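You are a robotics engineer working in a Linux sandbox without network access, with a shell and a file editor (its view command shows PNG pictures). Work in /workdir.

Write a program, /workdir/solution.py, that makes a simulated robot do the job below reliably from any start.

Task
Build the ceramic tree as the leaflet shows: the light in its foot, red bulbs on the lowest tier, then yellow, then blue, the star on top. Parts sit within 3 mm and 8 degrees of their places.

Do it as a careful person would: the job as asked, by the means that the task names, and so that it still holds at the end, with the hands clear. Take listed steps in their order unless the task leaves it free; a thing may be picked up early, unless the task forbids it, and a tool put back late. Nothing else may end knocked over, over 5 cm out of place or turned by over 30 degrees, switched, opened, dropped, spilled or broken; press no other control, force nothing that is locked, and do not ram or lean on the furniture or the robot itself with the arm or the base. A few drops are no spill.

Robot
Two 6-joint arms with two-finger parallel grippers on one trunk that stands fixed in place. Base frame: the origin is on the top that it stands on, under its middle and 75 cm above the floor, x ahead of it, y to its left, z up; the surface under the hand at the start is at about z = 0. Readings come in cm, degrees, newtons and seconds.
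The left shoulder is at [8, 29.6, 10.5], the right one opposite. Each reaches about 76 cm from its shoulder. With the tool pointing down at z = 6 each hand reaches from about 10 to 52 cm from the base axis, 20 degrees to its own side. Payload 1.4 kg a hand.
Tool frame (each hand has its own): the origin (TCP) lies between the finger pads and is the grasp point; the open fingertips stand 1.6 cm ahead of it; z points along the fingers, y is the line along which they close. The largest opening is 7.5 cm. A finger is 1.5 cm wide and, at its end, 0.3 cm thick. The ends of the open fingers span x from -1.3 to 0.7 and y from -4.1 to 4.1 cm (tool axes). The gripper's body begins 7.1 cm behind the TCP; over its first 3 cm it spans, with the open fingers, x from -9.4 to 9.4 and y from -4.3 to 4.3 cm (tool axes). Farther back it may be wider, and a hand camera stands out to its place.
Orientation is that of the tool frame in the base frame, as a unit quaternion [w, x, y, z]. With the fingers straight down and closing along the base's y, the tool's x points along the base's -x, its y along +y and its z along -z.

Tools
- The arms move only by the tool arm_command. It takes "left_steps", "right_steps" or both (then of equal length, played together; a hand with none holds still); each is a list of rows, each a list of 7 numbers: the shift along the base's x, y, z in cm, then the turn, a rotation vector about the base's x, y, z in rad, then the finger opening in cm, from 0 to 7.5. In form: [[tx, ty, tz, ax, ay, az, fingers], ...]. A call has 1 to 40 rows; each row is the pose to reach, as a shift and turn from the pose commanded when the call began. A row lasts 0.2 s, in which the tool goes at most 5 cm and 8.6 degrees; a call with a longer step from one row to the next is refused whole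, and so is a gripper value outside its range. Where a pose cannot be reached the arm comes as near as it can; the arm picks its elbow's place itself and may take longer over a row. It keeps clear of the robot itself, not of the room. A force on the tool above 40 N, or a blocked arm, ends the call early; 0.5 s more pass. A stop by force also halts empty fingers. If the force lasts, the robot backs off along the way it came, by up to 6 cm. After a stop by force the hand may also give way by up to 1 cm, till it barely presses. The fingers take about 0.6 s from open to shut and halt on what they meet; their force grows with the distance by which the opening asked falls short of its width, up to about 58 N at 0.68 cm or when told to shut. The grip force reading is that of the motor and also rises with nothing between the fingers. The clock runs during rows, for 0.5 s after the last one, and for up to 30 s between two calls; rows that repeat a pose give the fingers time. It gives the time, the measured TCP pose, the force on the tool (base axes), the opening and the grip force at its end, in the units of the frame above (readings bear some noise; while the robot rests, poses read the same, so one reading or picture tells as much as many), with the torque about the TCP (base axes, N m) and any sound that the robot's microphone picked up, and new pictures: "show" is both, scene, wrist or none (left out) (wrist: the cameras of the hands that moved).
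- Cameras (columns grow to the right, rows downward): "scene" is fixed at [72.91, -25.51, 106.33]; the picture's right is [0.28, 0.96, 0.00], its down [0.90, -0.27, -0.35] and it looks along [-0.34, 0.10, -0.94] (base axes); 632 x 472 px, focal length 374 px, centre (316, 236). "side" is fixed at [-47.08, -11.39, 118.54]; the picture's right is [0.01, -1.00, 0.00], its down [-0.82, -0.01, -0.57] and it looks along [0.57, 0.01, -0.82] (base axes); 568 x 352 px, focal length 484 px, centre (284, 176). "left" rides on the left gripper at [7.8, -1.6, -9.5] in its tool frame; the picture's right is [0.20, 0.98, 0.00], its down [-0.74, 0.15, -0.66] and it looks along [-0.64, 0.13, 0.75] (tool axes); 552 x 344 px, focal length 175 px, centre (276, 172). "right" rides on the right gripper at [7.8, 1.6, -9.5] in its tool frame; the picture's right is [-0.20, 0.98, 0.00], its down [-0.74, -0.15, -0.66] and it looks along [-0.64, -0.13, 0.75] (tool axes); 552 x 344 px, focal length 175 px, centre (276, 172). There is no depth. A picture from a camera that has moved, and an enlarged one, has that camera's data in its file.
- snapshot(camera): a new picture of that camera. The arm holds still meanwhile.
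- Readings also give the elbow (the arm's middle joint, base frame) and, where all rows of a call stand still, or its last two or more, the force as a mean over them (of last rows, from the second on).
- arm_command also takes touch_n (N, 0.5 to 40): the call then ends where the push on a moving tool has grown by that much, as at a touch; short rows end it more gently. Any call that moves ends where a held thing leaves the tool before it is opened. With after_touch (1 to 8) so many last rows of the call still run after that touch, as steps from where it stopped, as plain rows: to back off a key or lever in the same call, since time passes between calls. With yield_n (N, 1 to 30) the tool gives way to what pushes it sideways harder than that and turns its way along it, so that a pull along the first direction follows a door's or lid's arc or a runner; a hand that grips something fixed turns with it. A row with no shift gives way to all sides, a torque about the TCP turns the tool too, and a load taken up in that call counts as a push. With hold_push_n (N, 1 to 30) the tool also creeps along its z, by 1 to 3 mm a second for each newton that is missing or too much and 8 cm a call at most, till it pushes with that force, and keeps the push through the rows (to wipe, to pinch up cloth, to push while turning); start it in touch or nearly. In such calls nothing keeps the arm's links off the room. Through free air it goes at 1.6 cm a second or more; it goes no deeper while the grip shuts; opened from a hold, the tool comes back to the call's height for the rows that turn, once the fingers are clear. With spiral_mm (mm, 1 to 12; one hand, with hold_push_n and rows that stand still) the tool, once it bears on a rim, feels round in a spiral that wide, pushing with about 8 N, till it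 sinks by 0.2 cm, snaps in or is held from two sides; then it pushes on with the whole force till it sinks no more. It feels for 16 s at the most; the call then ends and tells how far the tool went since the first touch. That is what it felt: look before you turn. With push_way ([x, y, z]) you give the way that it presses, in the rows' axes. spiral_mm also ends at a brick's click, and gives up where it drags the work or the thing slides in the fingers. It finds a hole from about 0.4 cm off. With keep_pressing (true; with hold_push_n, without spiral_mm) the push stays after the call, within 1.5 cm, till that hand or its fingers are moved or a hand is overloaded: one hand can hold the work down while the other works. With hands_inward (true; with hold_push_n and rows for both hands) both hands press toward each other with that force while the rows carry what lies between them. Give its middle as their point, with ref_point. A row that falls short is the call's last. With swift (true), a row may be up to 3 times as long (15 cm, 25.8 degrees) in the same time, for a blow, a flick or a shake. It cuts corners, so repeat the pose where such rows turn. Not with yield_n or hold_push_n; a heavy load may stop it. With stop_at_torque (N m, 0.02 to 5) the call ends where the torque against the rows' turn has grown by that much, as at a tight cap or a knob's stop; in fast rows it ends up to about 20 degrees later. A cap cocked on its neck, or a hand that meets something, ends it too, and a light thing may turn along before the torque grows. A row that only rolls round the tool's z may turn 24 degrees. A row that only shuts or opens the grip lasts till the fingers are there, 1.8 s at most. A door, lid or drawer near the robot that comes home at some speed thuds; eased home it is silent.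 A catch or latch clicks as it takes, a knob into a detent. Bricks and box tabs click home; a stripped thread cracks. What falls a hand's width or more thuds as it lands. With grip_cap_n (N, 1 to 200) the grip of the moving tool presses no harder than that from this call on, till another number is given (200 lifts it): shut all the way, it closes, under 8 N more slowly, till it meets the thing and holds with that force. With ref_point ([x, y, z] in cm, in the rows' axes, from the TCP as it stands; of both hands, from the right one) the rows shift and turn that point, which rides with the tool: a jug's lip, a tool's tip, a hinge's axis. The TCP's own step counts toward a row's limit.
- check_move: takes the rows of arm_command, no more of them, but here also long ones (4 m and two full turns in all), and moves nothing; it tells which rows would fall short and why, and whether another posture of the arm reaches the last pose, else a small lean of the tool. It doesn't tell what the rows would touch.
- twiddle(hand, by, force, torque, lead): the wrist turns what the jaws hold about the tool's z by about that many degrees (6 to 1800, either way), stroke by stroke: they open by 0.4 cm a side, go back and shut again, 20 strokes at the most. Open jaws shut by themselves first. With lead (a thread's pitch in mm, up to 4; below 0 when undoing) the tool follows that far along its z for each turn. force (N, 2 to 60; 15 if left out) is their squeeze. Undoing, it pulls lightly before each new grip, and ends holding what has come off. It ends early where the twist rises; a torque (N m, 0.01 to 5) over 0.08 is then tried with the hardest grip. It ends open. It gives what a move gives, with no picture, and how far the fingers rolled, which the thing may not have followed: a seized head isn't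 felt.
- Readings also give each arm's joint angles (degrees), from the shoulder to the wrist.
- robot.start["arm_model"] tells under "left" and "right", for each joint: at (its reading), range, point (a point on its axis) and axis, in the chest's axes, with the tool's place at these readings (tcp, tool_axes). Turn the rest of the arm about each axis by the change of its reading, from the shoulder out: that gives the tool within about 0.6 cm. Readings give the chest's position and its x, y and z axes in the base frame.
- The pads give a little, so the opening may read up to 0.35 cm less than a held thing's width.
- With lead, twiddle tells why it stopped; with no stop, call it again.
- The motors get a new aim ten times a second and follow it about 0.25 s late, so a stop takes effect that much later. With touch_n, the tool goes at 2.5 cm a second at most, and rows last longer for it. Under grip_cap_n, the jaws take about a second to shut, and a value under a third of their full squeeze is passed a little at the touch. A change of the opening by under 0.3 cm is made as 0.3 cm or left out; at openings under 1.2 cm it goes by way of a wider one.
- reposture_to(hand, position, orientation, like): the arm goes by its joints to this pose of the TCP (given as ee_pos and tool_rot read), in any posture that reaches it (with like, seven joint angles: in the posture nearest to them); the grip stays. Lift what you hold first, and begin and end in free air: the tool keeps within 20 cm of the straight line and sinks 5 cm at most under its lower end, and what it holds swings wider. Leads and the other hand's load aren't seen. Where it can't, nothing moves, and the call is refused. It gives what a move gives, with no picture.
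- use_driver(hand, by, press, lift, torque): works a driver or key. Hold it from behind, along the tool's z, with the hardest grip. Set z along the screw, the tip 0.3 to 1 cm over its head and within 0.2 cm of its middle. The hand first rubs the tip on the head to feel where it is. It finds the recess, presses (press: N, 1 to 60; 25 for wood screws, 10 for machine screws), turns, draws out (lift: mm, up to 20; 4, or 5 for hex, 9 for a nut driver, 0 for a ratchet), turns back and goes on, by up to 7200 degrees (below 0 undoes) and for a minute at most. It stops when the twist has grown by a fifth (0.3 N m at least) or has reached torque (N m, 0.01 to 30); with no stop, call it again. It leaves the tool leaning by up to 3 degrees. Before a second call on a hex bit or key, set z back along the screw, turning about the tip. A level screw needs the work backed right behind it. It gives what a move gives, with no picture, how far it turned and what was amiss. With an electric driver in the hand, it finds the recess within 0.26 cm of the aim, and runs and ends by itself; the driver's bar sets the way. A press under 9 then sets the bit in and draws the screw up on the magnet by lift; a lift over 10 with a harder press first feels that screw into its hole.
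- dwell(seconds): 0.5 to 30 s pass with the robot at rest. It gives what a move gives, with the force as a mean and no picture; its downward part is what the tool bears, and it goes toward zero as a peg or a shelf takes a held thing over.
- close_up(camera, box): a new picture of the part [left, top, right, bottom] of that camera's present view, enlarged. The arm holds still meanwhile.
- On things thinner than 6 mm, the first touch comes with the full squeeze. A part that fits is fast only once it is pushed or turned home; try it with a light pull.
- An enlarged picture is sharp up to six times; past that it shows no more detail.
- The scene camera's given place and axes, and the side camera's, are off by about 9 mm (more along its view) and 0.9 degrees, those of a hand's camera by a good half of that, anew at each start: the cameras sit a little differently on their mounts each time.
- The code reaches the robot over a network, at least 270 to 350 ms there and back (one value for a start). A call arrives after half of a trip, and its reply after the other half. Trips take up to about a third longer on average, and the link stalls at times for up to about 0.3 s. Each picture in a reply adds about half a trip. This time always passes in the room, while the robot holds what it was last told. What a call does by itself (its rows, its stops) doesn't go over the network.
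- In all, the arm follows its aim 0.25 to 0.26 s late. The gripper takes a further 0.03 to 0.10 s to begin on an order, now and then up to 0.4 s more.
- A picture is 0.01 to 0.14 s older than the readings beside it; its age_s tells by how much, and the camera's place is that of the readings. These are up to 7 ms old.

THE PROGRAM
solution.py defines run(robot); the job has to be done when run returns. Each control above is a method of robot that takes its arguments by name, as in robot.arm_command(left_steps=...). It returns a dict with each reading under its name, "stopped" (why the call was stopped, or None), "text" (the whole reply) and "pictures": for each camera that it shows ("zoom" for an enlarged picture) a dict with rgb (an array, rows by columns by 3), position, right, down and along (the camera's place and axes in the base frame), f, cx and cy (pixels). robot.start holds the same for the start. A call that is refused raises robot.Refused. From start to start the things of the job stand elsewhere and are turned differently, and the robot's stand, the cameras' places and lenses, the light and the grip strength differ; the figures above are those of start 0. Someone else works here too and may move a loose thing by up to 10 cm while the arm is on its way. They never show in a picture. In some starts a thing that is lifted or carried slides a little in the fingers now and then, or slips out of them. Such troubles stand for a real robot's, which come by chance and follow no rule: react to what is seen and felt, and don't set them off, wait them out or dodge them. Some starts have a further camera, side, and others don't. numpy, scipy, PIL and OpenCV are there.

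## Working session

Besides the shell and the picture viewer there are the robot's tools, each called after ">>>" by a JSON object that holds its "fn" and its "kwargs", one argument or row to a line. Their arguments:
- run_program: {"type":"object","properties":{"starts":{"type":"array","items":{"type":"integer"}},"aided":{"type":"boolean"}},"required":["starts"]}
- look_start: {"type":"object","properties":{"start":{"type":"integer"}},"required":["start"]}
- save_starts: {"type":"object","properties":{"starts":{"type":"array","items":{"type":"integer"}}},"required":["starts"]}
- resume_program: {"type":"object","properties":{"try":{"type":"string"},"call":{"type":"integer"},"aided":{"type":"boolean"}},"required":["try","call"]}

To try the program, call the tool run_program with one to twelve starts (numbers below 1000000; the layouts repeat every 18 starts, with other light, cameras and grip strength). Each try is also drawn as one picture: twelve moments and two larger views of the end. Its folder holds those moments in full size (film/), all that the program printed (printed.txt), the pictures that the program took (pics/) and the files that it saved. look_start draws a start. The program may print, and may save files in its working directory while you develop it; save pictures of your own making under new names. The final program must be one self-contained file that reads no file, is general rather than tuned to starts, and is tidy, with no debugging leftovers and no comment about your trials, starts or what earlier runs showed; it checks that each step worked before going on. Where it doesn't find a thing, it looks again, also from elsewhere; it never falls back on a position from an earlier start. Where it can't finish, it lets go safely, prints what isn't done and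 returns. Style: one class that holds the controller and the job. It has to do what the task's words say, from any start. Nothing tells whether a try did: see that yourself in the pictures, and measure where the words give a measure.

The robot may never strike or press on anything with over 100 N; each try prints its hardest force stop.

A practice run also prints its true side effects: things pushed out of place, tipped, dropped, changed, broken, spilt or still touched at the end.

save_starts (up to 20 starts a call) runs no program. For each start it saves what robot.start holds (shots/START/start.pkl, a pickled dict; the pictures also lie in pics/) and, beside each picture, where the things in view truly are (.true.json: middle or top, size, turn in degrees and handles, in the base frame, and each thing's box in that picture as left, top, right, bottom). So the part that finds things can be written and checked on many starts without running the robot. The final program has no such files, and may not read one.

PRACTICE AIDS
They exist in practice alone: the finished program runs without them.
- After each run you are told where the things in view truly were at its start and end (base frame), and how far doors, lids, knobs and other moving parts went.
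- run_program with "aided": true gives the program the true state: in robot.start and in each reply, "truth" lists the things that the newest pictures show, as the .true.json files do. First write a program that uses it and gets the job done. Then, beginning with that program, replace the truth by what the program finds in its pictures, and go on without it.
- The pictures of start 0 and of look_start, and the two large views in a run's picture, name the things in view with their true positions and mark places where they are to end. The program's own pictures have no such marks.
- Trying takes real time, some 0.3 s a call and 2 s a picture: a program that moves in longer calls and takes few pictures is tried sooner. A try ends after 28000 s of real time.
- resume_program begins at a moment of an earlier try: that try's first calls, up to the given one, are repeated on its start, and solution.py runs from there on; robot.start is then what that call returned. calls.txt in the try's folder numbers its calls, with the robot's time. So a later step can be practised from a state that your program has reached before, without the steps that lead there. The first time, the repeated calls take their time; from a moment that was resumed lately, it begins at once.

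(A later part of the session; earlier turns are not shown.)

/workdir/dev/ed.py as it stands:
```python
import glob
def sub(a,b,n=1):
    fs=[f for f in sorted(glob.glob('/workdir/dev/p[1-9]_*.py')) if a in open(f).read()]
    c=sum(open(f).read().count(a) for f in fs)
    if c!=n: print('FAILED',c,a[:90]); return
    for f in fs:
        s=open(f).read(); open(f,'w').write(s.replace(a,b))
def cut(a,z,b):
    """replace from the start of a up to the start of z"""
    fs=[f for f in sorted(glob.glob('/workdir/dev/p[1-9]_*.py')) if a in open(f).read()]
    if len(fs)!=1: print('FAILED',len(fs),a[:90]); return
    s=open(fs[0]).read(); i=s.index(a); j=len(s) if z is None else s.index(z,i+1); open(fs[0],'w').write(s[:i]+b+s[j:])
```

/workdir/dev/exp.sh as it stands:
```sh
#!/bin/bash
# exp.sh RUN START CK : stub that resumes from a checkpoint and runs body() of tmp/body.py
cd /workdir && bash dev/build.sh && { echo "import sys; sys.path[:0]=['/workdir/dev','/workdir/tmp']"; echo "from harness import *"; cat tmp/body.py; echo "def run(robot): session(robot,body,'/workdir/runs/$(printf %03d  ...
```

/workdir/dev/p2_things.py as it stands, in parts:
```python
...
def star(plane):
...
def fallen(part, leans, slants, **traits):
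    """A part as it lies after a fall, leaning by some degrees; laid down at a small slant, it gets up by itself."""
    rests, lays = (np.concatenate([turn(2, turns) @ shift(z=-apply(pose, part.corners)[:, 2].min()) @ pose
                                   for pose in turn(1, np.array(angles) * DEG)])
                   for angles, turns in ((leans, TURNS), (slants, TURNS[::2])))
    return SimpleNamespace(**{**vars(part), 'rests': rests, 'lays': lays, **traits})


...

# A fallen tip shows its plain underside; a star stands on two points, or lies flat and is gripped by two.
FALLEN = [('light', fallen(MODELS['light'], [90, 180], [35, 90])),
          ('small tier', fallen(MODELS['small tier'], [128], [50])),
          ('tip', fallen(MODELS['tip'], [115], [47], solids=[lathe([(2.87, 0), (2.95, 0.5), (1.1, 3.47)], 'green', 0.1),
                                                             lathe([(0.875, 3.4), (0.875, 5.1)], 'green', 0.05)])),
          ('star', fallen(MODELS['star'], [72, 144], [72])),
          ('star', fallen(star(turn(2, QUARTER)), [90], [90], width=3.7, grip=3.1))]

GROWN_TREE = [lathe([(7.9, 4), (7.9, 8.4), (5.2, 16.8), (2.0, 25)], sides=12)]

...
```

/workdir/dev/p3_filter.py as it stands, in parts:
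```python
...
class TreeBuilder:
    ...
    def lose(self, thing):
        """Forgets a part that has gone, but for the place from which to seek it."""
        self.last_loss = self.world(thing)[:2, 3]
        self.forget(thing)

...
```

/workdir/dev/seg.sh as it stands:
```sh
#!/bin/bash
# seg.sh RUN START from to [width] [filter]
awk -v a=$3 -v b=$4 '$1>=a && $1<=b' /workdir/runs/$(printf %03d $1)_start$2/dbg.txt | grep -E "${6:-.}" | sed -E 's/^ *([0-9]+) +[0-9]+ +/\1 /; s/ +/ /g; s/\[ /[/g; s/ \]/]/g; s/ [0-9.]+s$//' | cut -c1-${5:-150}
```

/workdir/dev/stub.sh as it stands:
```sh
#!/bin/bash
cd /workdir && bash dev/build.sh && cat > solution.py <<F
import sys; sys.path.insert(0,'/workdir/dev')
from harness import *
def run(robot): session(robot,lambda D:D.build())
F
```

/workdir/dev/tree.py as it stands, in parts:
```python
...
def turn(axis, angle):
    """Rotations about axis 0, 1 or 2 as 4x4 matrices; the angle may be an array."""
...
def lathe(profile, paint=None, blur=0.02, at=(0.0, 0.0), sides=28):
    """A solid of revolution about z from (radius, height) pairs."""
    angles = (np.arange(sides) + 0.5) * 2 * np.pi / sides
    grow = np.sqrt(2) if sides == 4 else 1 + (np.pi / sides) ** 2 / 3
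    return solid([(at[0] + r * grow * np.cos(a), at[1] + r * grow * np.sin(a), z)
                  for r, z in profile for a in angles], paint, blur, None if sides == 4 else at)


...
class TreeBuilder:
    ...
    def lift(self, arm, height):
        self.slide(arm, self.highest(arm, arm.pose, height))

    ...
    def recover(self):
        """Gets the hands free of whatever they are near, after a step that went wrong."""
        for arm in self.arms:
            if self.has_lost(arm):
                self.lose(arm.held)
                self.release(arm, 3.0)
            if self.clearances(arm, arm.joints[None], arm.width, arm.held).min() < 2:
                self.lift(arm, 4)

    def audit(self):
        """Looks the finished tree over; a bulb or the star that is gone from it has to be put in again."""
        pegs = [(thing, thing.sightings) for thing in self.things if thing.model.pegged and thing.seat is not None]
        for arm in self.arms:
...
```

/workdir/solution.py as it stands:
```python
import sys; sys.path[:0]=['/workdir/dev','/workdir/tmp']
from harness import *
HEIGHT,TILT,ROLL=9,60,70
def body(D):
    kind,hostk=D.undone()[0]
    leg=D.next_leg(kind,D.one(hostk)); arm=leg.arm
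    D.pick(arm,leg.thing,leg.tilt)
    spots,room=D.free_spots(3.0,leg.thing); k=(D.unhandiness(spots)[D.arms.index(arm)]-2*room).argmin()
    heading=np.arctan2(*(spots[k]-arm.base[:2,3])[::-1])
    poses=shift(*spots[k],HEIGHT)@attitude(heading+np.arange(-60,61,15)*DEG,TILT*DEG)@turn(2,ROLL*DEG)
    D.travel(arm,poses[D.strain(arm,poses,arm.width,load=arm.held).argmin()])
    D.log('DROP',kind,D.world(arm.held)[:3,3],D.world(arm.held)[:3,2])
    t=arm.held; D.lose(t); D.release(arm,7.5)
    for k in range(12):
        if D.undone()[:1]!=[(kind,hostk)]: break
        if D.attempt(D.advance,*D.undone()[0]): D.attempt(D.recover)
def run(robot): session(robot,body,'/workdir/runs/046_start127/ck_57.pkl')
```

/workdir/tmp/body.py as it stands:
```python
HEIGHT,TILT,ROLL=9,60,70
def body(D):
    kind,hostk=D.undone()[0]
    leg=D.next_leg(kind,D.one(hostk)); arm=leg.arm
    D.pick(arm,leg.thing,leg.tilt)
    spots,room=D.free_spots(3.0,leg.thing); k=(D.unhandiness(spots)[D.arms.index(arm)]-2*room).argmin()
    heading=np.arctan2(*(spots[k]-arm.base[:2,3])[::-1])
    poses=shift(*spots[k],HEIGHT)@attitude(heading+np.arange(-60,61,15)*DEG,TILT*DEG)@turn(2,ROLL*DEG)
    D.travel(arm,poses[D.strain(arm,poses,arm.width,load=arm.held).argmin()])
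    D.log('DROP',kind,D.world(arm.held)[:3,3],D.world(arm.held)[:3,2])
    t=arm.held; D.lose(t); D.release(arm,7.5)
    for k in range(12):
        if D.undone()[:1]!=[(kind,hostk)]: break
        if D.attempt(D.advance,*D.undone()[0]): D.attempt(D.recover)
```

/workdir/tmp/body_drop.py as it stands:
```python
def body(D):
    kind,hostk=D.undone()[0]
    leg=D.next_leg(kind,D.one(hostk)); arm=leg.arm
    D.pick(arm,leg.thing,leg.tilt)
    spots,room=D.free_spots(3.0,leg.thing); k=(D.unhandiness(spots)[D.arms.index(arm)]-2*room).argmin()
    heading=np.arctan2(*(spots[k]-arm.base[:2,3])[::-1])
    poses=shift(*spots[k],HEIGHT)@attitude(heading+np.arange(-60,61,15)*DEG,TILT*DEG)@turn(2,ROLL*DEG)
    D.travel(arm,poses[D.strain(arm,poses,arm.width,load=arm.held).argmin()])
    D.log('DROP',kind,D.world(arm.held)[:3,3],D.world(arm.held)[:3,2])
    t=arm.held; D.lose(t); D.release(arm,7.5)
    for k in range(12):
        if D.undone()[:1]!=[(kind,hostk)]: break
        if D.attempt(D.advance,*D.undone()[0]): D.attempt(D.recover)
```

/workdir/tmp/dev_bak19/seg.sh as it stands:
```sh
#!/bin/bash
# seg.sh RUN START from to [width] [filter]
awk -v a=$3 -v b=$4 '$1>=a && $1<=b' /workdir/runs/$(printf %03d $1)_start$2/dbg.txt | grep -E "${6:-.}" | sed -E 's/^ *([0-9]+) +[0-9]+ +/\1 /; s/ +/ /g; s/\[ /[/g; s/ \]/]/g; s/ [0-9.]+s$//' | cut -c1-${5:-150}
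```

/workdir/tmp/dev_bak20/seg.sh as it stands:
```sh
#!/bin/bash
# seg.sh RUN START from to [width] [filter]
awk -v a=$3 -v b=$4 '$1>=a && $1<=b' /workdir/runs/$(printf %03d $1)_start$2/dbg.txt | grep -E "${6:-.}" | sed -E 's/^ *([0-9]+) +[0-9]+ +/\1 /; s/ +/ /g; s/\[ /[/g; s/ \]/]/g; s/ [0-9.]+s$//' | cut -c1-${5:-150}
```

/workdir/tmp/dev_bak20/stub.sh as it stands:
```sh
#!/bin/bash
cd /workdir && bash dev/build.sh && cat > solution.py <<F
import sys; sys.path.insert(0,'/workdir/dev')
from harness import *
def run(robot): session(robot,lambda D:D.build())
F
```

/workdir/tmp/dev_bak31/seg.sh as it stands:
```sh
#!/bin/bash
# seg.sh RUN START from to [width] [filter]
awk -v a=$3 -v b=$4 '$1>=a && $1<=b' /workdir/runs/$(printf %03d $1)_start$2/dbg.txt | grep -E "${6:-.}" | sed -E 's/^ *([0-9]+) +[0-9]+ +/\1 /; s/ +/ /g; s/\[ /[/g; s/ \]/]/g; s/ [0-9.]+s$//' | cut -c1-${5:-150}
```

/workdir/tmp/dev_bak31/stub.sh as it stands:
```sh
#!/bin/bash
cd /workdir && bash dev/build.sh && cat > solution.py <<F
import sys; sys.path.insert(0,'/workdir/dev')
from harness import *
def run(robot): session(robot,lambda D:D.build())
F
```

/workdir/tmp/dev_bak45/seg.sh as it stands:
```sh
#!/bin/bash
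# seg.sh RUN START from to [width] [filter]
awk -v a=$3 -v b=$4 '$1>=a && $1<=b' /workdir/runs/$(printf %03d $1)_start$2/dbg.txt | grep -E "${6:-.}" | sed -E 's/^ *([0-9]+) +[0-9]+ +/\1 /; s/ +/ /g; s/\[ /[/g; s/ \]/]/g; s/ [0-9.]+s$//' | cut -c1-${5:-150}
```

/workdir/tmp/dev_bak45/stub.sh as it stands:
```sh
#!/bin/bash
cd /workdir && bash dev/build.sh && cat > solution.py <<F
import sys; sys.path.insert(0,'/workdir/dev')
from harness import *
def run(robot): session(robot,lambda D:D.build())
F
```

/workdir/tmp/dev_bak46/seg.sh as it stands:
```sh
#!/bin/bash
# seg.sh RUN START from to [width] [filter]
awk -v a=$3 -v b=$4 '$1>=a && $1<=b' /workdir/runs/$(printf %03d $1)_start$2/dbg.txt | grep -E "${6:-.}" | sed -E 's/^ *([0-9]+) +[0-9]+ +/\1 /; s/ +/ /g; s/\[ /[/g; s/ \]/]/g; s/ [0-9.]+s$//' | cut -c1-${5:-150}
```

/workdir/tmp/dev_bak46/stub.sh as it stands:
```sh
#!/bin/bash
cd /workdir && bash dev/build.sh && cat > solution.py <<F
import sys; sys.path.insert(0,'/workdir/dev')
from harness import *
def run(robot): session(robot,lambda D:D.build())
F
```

```bash
cd /workdir; bash dev/seg.sh 58 127 66 999 110 "PLAN|MISHAP|grip|light|REL|release|DROP|EXC|Error" | head -50
```

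```text
66 pic right f699 light:0.93/1 medium:0.84/0
67 DROP light [33.55 -42.53 7.38] [-0.55 -0.62 0.57]
68 release -> 7.5 [0.11 0.07 0.01]
68 SEARCH light
69 pic right f174 large:0.71/1 !medium:0.53/1 !red:0.00/0 !light:0.50/0 red:1.00/0 0.2s +red[40.1 -38.9 0.6] -
71 pic scene f912 large:0.92/0 foot:0.97/0 medium:0.88/0 small:0.89/0 yellow:1.00/0 red:0.92/0 blue:0.85/0 blu
71 PLAN light [36.7 -37.4 0.] right tilt 7 cost 3.1 -> foot 0 [32. -28. 4.4]
73 pic right f174 light:0.71/2 large:0.89/1 foot:0.85/0 medium:0.81/2 red:0.95/0 red:1.00/0
75 pic right f699 !light:0.58/4 !light:0.58/2 red:1.00/0
75 MISHAP advance RuntimeError the right hand has lost sight of its work
76 PLAN light [36.6 -37.3 0.] right tilt 15 cost 5.1 -> foot 0 [32. -28. 4.4]
78 pic right f174 light:0.71/1 large:0.79/0 foot:1.00/0 medium:0.79/0 red:0.95/0 red:1.00/0
80 pic right f699 !light:0.51/7 !light:0.53/1 red:1.00/2
80 MISHAP advance RuntimeError the right hand has lost sight of its work
81 PLAN light [36.7 -37.3 0.] right tilt -7 cost 6.3 -> foot 0 [32. -28. 4.4]
83 pic right f174 light:0.64/5 large:0.92/0 foot:0.87/1 medium:0.88/1 red:1.00/0 red:1.00/0
85 pic right f699 !light:0.47/7 !light:0.58/12 red:1.00/0
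85 MISHAP advance RuntimeError the right hand has lost sight of its work
86 PLAN light [36.6 -37.3 0.] right tilt 15 cost 6.3 -> foot 0 [32. -28. 4.4]
88 pic right f174 light:0.65/1 large:0.83/0 foot:1.00/1 medium:0.79/0 red:1.00/0 red:1.00/0
90 pic right f699 !light:0.61/2 !light:0.61/1 red:1.00/1
90 MISHAP advance RuntimeError the right hand has lost sight of its work
91 PLAN light [36.7 -37.3 0.] right tilt -7 cost 8.1 -> foot 0 [32. -28. 4.4]
93 pic right f174 light:0.64/4 large:0.92/0 foot:0.88/1 medium:0.86/1 red:1.00/0 red:1.00/0
95 pic right f699 !light:0.56/12 !light:0.61/12 red:1.00/1
95 MISHAP advance RuntimeError the right hand has lost sight of its work
96 PLAN light [36.6 -37.3 0.] right tilt -30 cost 11.1 -> foot 0 [32. -28. 4.4]
98 pic right f174 !light:0.46/1 !light:0.58/0 large:0.86/0 foot:0.97/2 medium:0.81/1 small:0.81/0 red:1.00/0 r
99 pic right f699 !light:0.58/7 !light:0.55/1 foot:0.98/0 red:1.00/0
100 pic right f174 large:0.85/0 foot:0.97/0 medium:0.82/0 small:0.81/0 red:1.00/0 red:0.90/0 light:1.00/2 0.2s
100 MISHAP advance RuntimeError the light is not where it was
100 PLAN light [36.6 -37.2 2.6] right tilt -128 cost 27.4 -> table None [32. -44. 1.5]
103 pic right f174 light:1.00/4 large:0.70/2 foot:0.86/1 !medium:0.58/1 tip:0.79/3 red:1.00/0 red:1.00/0
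106 pic right f174 light:1.00/2 large:0.75/3 foot:0.86/0 red:1.00/0
108 pic right f699 light:0.89/2 large:0.72/2 red:0.96/0
109 alight [-0.05 -0.11 -2.43] miss [0.14 -0.05 0.13] F [0. 0. 0.] w 4.74
110 pic right f699 !light:0.57/1 light:0.65/1 large:0.67/1 red:0.81/0
111 alight [-0.2 0.45 -0.13] miss [-0.02 -0.04 0.07] F [0. 2. 4.] w 4.74
112 pic right f699 !light:0.61/0 !light:0.61/0 foot:0.68/1 red:0.81/1
112 MISHAP advance RuntimeError the right hand has lost sight of its work
113 PLAN light [36.6 -37. 2.5] right tilt -128 cost 29.7 -> table None [32. -44. 1.5]
115 pic right f174 light:1.00/2 large:0.71/1 foot:0.85/1 red:1.00/0
117 pic right f699 light:0.91/2 large:0.84/0 foot:0.84/0 red:0.98/1
118 alight [-0.06 -0.18 -3.06] miss [-0.05 0.02 0.08] F [-0. 1. 3.] w 4.74
119 pic right f699 light:0.78/0 large:0.68/0 red:0.86/0
120 grip -> 2.88 25.9
122 pic right f699 light:0.70/0 large:0.90/1
125 pic right f699 light:0.91/1
125 REL aligned [0.08 -0. 0.44] tilt [0.3 -0.2] yaw -0.0 sd [0.13 0.2 0.19] host [0. 0. 0.] ht 0.0
126 REL down [0.25 0.01 0.35] tilt [1.38 0.36] yaw -0.3 sd [0.13 0.2 0.19] host [0. 0. 0.] ht 0.0
```

```bash
cd /workdir/dev; python3 - <<'E'
from ed import *
sub('''        """Gets the hands free of whatever they are near, after a step that went wrong."""
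''','''        """Gets the hands free after a step that went wrong; a part that keeps failing may have been misread."""
''')
sub('''                self.lift(arm, 4)

    def audit''','''                self.lift(arm, 4)
        for thing in [thing for thing in self.things if thing.parent is None and thing.failures > 3]:
            self.lose(thing)

    def audit''')
cut('# A fallen tip shows','GROWN_TREE =','''# A fallen tip shows its plain underside; a star stands on two points, or lies flat and is gripped by two.
PLAIN_TIP = [lathe([(2.87, 0), (2.95, 0.5), (1.1, 3.47)], 'green', 0.1), lathe([(0.875, 3.4), (0.875, 5.1)], 'green')]
FALLEN = [('light', fallen(MODELS['light'], [90, 180], [35, 90])),
          ('small tier', fallen(MODELS['small tier'], [128], [50])),
          ('tip', fallen(MODELS['tip'], [115], [47], solids=PLAIN_TIP)),
          ('star', fallen(MODELS['star'], [72, 144], [72])),
          ('star', fallen(star(turn(2, QUARTER)), [90], [90], width=3.7, grip=3.1))]

''')
E
cd ..; (echo "HEIGHT,TILT,ROLL=12,70,75"; cat tmp/body_drop.py) > tmp/body.py; bash dev/exp.sh 46 127 338; cat dev/p3_filter.py
```

```text
# ---------------------------------------------------------------- the builder

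SLOTS = 56
LEG = 6.0
HANDY_REACH = 62.0
PATIENCE = 36
ANYWHERE = 40.0
TILTS = np.arange(-135, 136, 7.5) * DEG
JOINT_OFFSET = np.array([1.2, 1.5, 1.5, 3.0, 1.5, 3.0]) * DEG
JOINT_PLAY, DRIFT = 0.12 * DEG, 0.06 * DEG
BASE_LEAN, BASE_OFFSET = turn(1, -0.8 * DEG), (0.3 * DEG, 0.5 * DEG, 0.0, 0.6, 0.6, 0.3)
GROUND = np.array([(x, y, 1.0) for x in range(-8, 86, 4) for y in range(-72, 73, 4)])


def spread_of(tilt, yaw, across, along):
    """The covariance of a twist from deviations in degrees and cm, about and along x, y and z."""
    return np.diag([tilt * DEG, tilt * DEG, yaw * DEG, across, across, along]) ** 2


def slack(part, tilt, slide):
    """The covariance of a part that may have pivoted and slid between the fingers."""
    carry = adjoint(shift(z=part.grip + 0.4))
    return carry @ spread_of(tilt, tilt / 2 if part.period else 0.1, slide, slide) @ carry.T


def cheapest(legs):
    return min((leg for leg in legs if leg and np.isfinite(leg.cost)), key=lambda leg: leg.cost, default=None)


def picture_pose(picture):
    pose = shift(*picture['position'])
    pose[:3, :3] = Rotation.from_matrix(np.c_[picture['right'], picture['down'], picture['along']]).as_matrix()
    return pose


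def reading_pose(reply, name):
    pose = shift(*reply[name + '_ee_pos'])
    pose[:3, :3] = Rotation.from_quat(np.roll(reply[name + '_tool_rot'], -1)).as_matrix()
    return pose


class TreeBuilder:
    """Keeps an estimate of the scene, steers the arms by it and does the job.

    A step that goes wrong raises RuntimeError; the job then recovers and plans anew.
    """

    def __init__(self, robot):
        self.robot = robot
        self.spread = np.zeros((6 * SLOTS, 6 * SLOTS))
        self.arms, self.cameras, self.things = [], [], []
        self.dice = np.random.default_rng(0)
        self.places, self.last_loss, self.missed = [(6.0, -30.0), (6.0, 30.0)], (30.0, 0.0), None
        for name, side in (('left', 1), ('right', -1)):
            self.add_arm(name, side)
        for name, picture in robot.start['pictures'].items():
            arm = next((arm for arm in self.arms if arm.name == name), None)
            given = inverse(reading_pose(robot.start, name)) @ picture_pose(picture) if arm else picture_pose(picture)
            camera = self.add(self.cameras, given, spread_of(0.4, 0.4, 0.4, 0.8) * (1 if arm else 5), arm,
                              name=name, given=given.copy(), picture=picture, gains=white_balance(picture['rgb']))
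            if arm:
                arm.camera = camera
                self.read_picture(arm, picture)

    # ------------------------------------------------------------ the estimate

    def add(self, group, pose, spread, parent=None, **traits):
        """Takes a body into the filter; its pose is told in its parent's frame."""
        taken = {body.slot + k for body in self.arms + self.cameras + self.things for k in range(body.own.shape[1])}
        slot = min(set(range(6 * SLOTS)) - taken)
        body = SimpleNamespace(identity=object(), slot=slot, pose=pose, parent=parent, own=np.eye(6, len(spread)),
                               **traits)
        self.spread[self.span(body)] = self.spread[:, self.span(body)] = 0
        self.loosen(body, spread)
        group.append(body)
        return body

    def add_arm(self, name, side):
        """An arm's errors are lasting and passing ones of its joints, and those of its base's pose."""
        mount = shift(6.0, 30.0 * side)
        reading = solve_joints(mount, reading_pose(self.robot.start, name))
        spread = np.diag(np.r_[JOINT_OFFSET, [JOINT_PLAY] * 6, BASE_OFFSET] ** 2)
        arm = self.add(self.arms, None, spread, name=name, mount=mount, errors=np.zeros(18), reading=reading,
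                       command=reading.copy(), rest=reading, sag=np.zeros(6), lead=0.0, barred=[], held=None,
                       opening=7.5, sums=np.eye(6, 7) * (0, 0, 0, 0.1, 0.1, 0.1, 0))
        self.read(arm, self.robot.start)

    def add_thing(self, kind, part, pose, spread):
        return self.add(self.things, pose, spread, kind=kind, model=part, solids=part.solids, seat=None, sightings=0,
                        failures=0)

    def forget(self, thing):
        for guest in self.guests(thing):
            self.forget(guest)
        self.things.remove(thing)

    def lose(self, thing):
        """Forgets a part that has gone, but for the place from which to seek it."""
        self.last_loss = self.world(thing)[:2, 3]
        self.forget(thing)

    def guests(self, host):
        return [thing for thing in self.things if thing.parent is host]

    def root(self, thing):
        """The thing at the bottom of a stack."""
        return self.root(thing.parent) if thing.parent in self.things else thing

    def one(self, kind):
        """The best known thing of a kind, or None."""
        return max((thing for thing in self.things if thing.kind == kind), default=None,
                   key=lambda thing: (thing.seat is not None, len(self.guests(thing)), thing.sightings))

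    @staticmethod
    def span(body):
        return slice(body.slot, body.slot + body.own.shape[1])

    def world(self, body):
        return np.eye(4) if body is None else self.world(body.parent) @ body.pose

    def rates(self, body):
        """How a body's pose, in its own frame, depends on the filter's errors."""
        if body is None:
            return np.zeros((6, 6 * SLOTS))
        rates = adjoint(inverse(body.pose)) @ self.rates(body.parent)
        rates[:, self.span(body)] += body.own
        return rates

    def relation(self, frame, body):
        """A body's pose in another's frame, with its rates and its covariance."""
        pose = inverse(self.world(frame)) @ self.world(body)
        rates = self.rates(body) - adjoint(inverse(pose)) @ self.rates(frame)
        return pose, rates, rates @ self.spread @ rates.T

    def loosen(self, body, spread):
        self.spread[self.span(body), self.span(body)] += spread

    def nudge(self, body, twist):
        """Moves a body's estimate; its errors turn along with its frame."""
        step = motion(twist)
        body.pose = body.pose @ step
        back = np.kron(np.eye(2), step[:3, :3].T)
        self.spread[self.span(body)] = back @ self.spread[self.span(body)]
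        self.spread[:, self.span(body)] = self.spread[:, self.span(body)] @ back.T

    def absorb(self, rates, spread, change, information):
        """The Kalman step, from the change that a picture has made to one relative pose."""
        cross = self.spread @ rates.T
        step = cross @ np.linalg.solve(spread, change)
        self.spread -= cross @ np.linalg.solve(np.eye(6) + information @ spread, information) @ cross.T
        self.spread = (self.spread + self.spread.T) / 2
        for arm in self.arms:
            arm.errors += step[self.span(arm)]
            self.refresh(arm)
        for body in self.cameras + self.things:
            self.nudge(body, step[self.span(body)])

    def rehome(self, thing, parent, pose, kept, spread):
        """Hands a thing over to a new parent at a new pose; the kept projection of its error stays."""
        rates = kept @ self.relation(parent, thing)[1]
        self.spread[self.span(thing)] = rates @ self.spread
        self.spread[:, self.span(thing)] = self.spread @ rates.T
        thing.parent, thing.pose = parent, pose
        self.loosen(thing, spread)

    def take_over(self, arm, thing):
        """Makes a part that the fingers have closed on, and so centred, a part of the hand."""
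        pose = self.relation(arm, thing)[0]
        pose[1, 3] -= apply(pose, [Z * thing.model.grip])[0, 1]
        self.rehome(thing, arm, pose, np.eye(6), slack(thing.model, 3, 0.07))
        arm.held = thing

    def hand_over(self, thing, host, seat):
        """Takes a part that was let go of to be near its seat."""
        self.rehome(thing, host, seat, np.zeros((6, 6)), spread_of(3, 3 if thing.model.period else 0.1, 0.15, 0.3))

    def measure(self, frame, body, offset, noise):
        """Takes in that a body lies by a twist off its estimate in another's frame, true to within some noise."""
        _, rates, spread = self.relation(frame, body)
        self.absorb(rates, spread, spread @ np.linalg.solve(spread + noise, offset), np.linalg.inv(noise))

    def pin(self, thing, seat):
        """Counts on a part's being in its seat, within the play that it has there."""
        play = spread_of(2 if thing.model.pegged else 0.4, 3, 0.04 if thing.parent else 1.0, 0.03)
        self.measure(thing.parent, thing, twist_of(inverse(thing.pose) @ seat), play)

    def doubt(self, frame, body):
        """How well a body's place in another's frame is known, in cm."""
        return np.sqrt(np.trace(self.relation(frame, body)[2][3:, 3:]))

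    def refresh(self, arm):
        arm.joints = arm.reading + arm.errors[:6] + arm.errors[6:12]
        arm.base = arm.mount @ BASE_LEAN @ motion(arm.errors[12:])
        arm.frames = links(arm.base, arm.joints)
        arm.pose = arm.frames[6]
        axes = np.array([sign * frame[:3, axis] for frame, (axis, sign) in zip(arm.frames, JOINT_AXES)])
        screws = np.c_[axes, np.cross(arm.frames[:6, :3, 3], axes)].T
        arm.own = adjoint(inverse(arm.pose)) @ np.c_[screws, screws, adjoint(arm.base)]

    def track(self, arm, pose):
        """Takes in a reading of the tool; the farther a joint has moved, the less its error is known."""
        reading = solve_joints(arm.mount, pose)
        moved = abs(reading - arm.reading)
        kept = np.r_[np.ones(6), np.exp(-(moved + 0.2 * moved.max()) / (4 * DEG)), np.ones(6)]
        self.spread[self.span(arm)] *= kept[:, None]
        self.spread[:, self.span(arm)] *= kept
        self.loosen(arm, np.diag((1 - kept ** 2) * JOINT_PLAY ** 2 + (np.arange(18) < 6) * moved.max() * DRIFT ** 2))
        arm.reading, arm.errors = reading, arm.errors * kept
        self.refresh(arm)

    def read(self, arm, reply):
        arm.told, arm.width = reading_pose(reply, arm.name), reply[arm.name + '_grip_width']
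        arm.solids, arm.push = fingers(max(arm.width, 0.0)) + GRIPPER, reply[arm.name + '_contact_force'][2]
        self.track(arm, arm.told)

    def read_picture(self, arm, picture):
        """Takes in a hand camera's place, which is steadier than the tool's reading but off by a constant shift."""
        seen, rows = picture_pose(picture), np.c_[arm.told[:3, :3], np.eye(3)]
        arm.sums += rows.T @ np.c_[rows, seen[:3, 3] - arm.told[:3, 3]]
        arm.camera.given[:3, 3], arm.offset = np.linalg.solve(arm.sums[:, :6], arm.sums[:, 6]).reshape(2, 3)
        self.track(arm, shift(*-arm.offset) @ seen @ inverse(arm.camera.given))
```

>>> {"fn": "resume_program", "kwargs": {
  "try": "046_start127",
  "call": 338
}}

```text
start 127: the program ran to its end; ended at 582 s after 38 calls; force stops 0; side effects: none; picture: runs/059_start127/film.png
truly, at the start (base frame, cm): tree foot middle [28.4, -29.5, 2.8], turned 132.0 degrees; battery light middle [45.4, -35.7, 1.3], turned 43.0 degrees; large tree tier middle [51.4, -51.1, 3.0], turned 2.0 degrees; red peg bulb middle [24.7, 8.3, 1.9], turned 66.0 degrees; red peg bulb middle [43.2, -24.8, 1.9], turned -149.0 degrees; red peg bulb middle [8.4, 14.5, 1.9], turned -133.0 degrees; red peg bulb middle [39.3, -37.5, 1.9], turned 141.0 degrees; medium tree tier middle [58.5, -26.2, 2.8], turned -38.0 degrees; yellow peg bulb middle [51.4, -15.9, 1.9], turned 48.0 degrees; yellow peg bulb middle [33.2, 14.8, 1.9], turned 170.0 degrees; yellow peg bulb middle [9.7, -3.8, 1.9], turned -39.0 degrees; yellow peg bulb middle [30.7, 4.8, 1.9], turned 46.0 degrees; small tree tier middle [17.7, -22.2, 2.6], turned -46.0 degrees; blue peg bulb middle [38.3, -8.8, 1.9], turned 144.0 degrees; blue peg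 bulb middle [49.2, -9.1, 1.9], turned 18.0 degrees; blue peg bulb middle [42.6, -5.6, 1.9], turned 80.0 degrees
truly, at the end (base frame, cm): tree foot middle [32.7, -27.5, 2.8], turned 121.0 degrees; large tree tier middle [32.6, -27.6, 7.0], turned 31.0 degrees; red peg bulb middle [25.7, -25.8, 6.6], turned -7.0 degrees; red peg bulb middle [34.4, -20.6, 6.6], turned -105.0 degrees; red peg bulb middle [30.9, -34.5, 6.6], turned 166.0 degrees; red peg bulb middle [39.5, -29.3, 6.6], turned 118.0 degrees; medium tree tier middle [32.6, -27.5, 11.2], turned 31.0 degrees; yellow peg bulb middle [27.6, -30.4, 11.0], turned 49.0 degrees; yellow peg bulb middle [29.6, -22.5, 11.0], turned 109.0 degrees; yellow peg bulb middle [35.5, -32.5, 11.0], turned 156.0 degrees; yellow peg bulb middle [37.5, -24.6, 11.0], turned 31.0 degrees; small tree tier middle [32.6, -27.5, 15.0], turned -59.0 degrees; blue peg bulb middle [38.3, -8.8, 1.9], turned 144.0 degrees; blue peg bulb middle [49.2, -9.1, 1.9], turned 18.0 degrees; blue peg bulb middle [42.6, -5.6, 1.9], turned 80.0 degrees; blue peg bulb middle [34.7, -15.7, 1.9], turned -152.0 degrees
```

```bash
cd /workdir; bash dev/seg.sh 59 127 345 999 110 "PLAN|MISHAP|grip|small|REL|release|DROP|EXC|Error" | head -40
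```

```text
345 grip -> 2.05 37.0
347 pic right f444 small:0.96/0 large:1.00/0 !foot:0.58/0 medium:0.77/0 yellow:1.00/0 red:1.00/0
349 DROP small tier [43.23 -40.71 9.48] [-0.64 -0.66 0.4]
350 release -> 7.5 [-0.02 -0.14 -0.04]
350 SEARCH small tier
351 pic right f174 small:0.85/1 0.1s +small[41.6 -41.8 -0.]
351 PLAN small tier [41.6 -41.8 -0.] right tilt 22 cost 3.6 -> medium tier 0 [31.9 -28. 12.4]
353 pic right f174 small:0.93/2 large:0.67/6 foot:0.95/1 medium:0.72/3 yellow:1.00/1 red:1.00/1 yellow:0.83/1 
355 pic right f462 small:0.92/2
357 pic right f444 small:0.91/6
359 pic right f449 small:0.90/1
360 grip -> 2.05 36.3
362 pic right f449 small:0.96/0 !large:0.57/1 foot:1.00/2 red:1.00/3 blue:1.00/0
364 pic right f263 medium:0.86/1 small:0.95/0 large:0.78/0 foot:1.00/0 tip:0.90/1 yellow:1.00/0 yellow:1.00/0 
366 pic right f308 small:0.91/0 large:0.82/0 medium:0.75/0 tip:0.92/1 blue:1.00/0 blue:1.00/0 blue:0.90/0 yell
368 pic right f447 small:0.95/0 medium:0.68/1 blue:1.00/0 blue:1.00/0 blue:1.00/0 blue:0.90/0 yellow:1.00/0 ye
370 pic right f447 small:0.94/0 medium:0.70/0 blue:1.00/0 blue:1.00/0 blue:1.00/0 blue:0.90/0 yellow:0.97/0 ye
372 pic right f447 small:0.94/0 medium:0.79/1 blue:1.00/0 blue:1.00/0 blue:1.00/0 yellow:1.00/0 yellow:1.00/0
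372 REL aligned [0.07 0.05 2.01] tilt [0.1 -0.18] yaw 0.3 sd [0.04 0.02 0.04] host [31.91 -27.98 8.41] ht 0.1
373 REL down [0.03 0.13 0.03] tilt [-0.28 -0.] yaw 0.4 sd [0.08 0.06 0.09] host [31.91 -27.98 8.41] ht 0.1
374 release -> 3.66 [-0.01 0.01 -0.02]
376 pic right f409 small:0.92/0 large:0.79/0 !medium:0.61/0 yellow:1.00/0 blue:1.00/0 blue:1.00/0 blue:1.00/0 
376 REL released [0.03 0.07 -0.01] tilt [0.04 -0.01] yaw 0.3 sd [0.06 0.03 0.08] host [31.91 -27.98 8.41] ht 0
```

```bash
cd /workdir; bash dev/stub.sh; cat solution.py; cp -r dev tmp/dev_bak60
```

```text
import sys; sys.path.insert(0,'/workdir/dev')
from harness import *
def run(robot): session(robot,lambda D:D.build())
```

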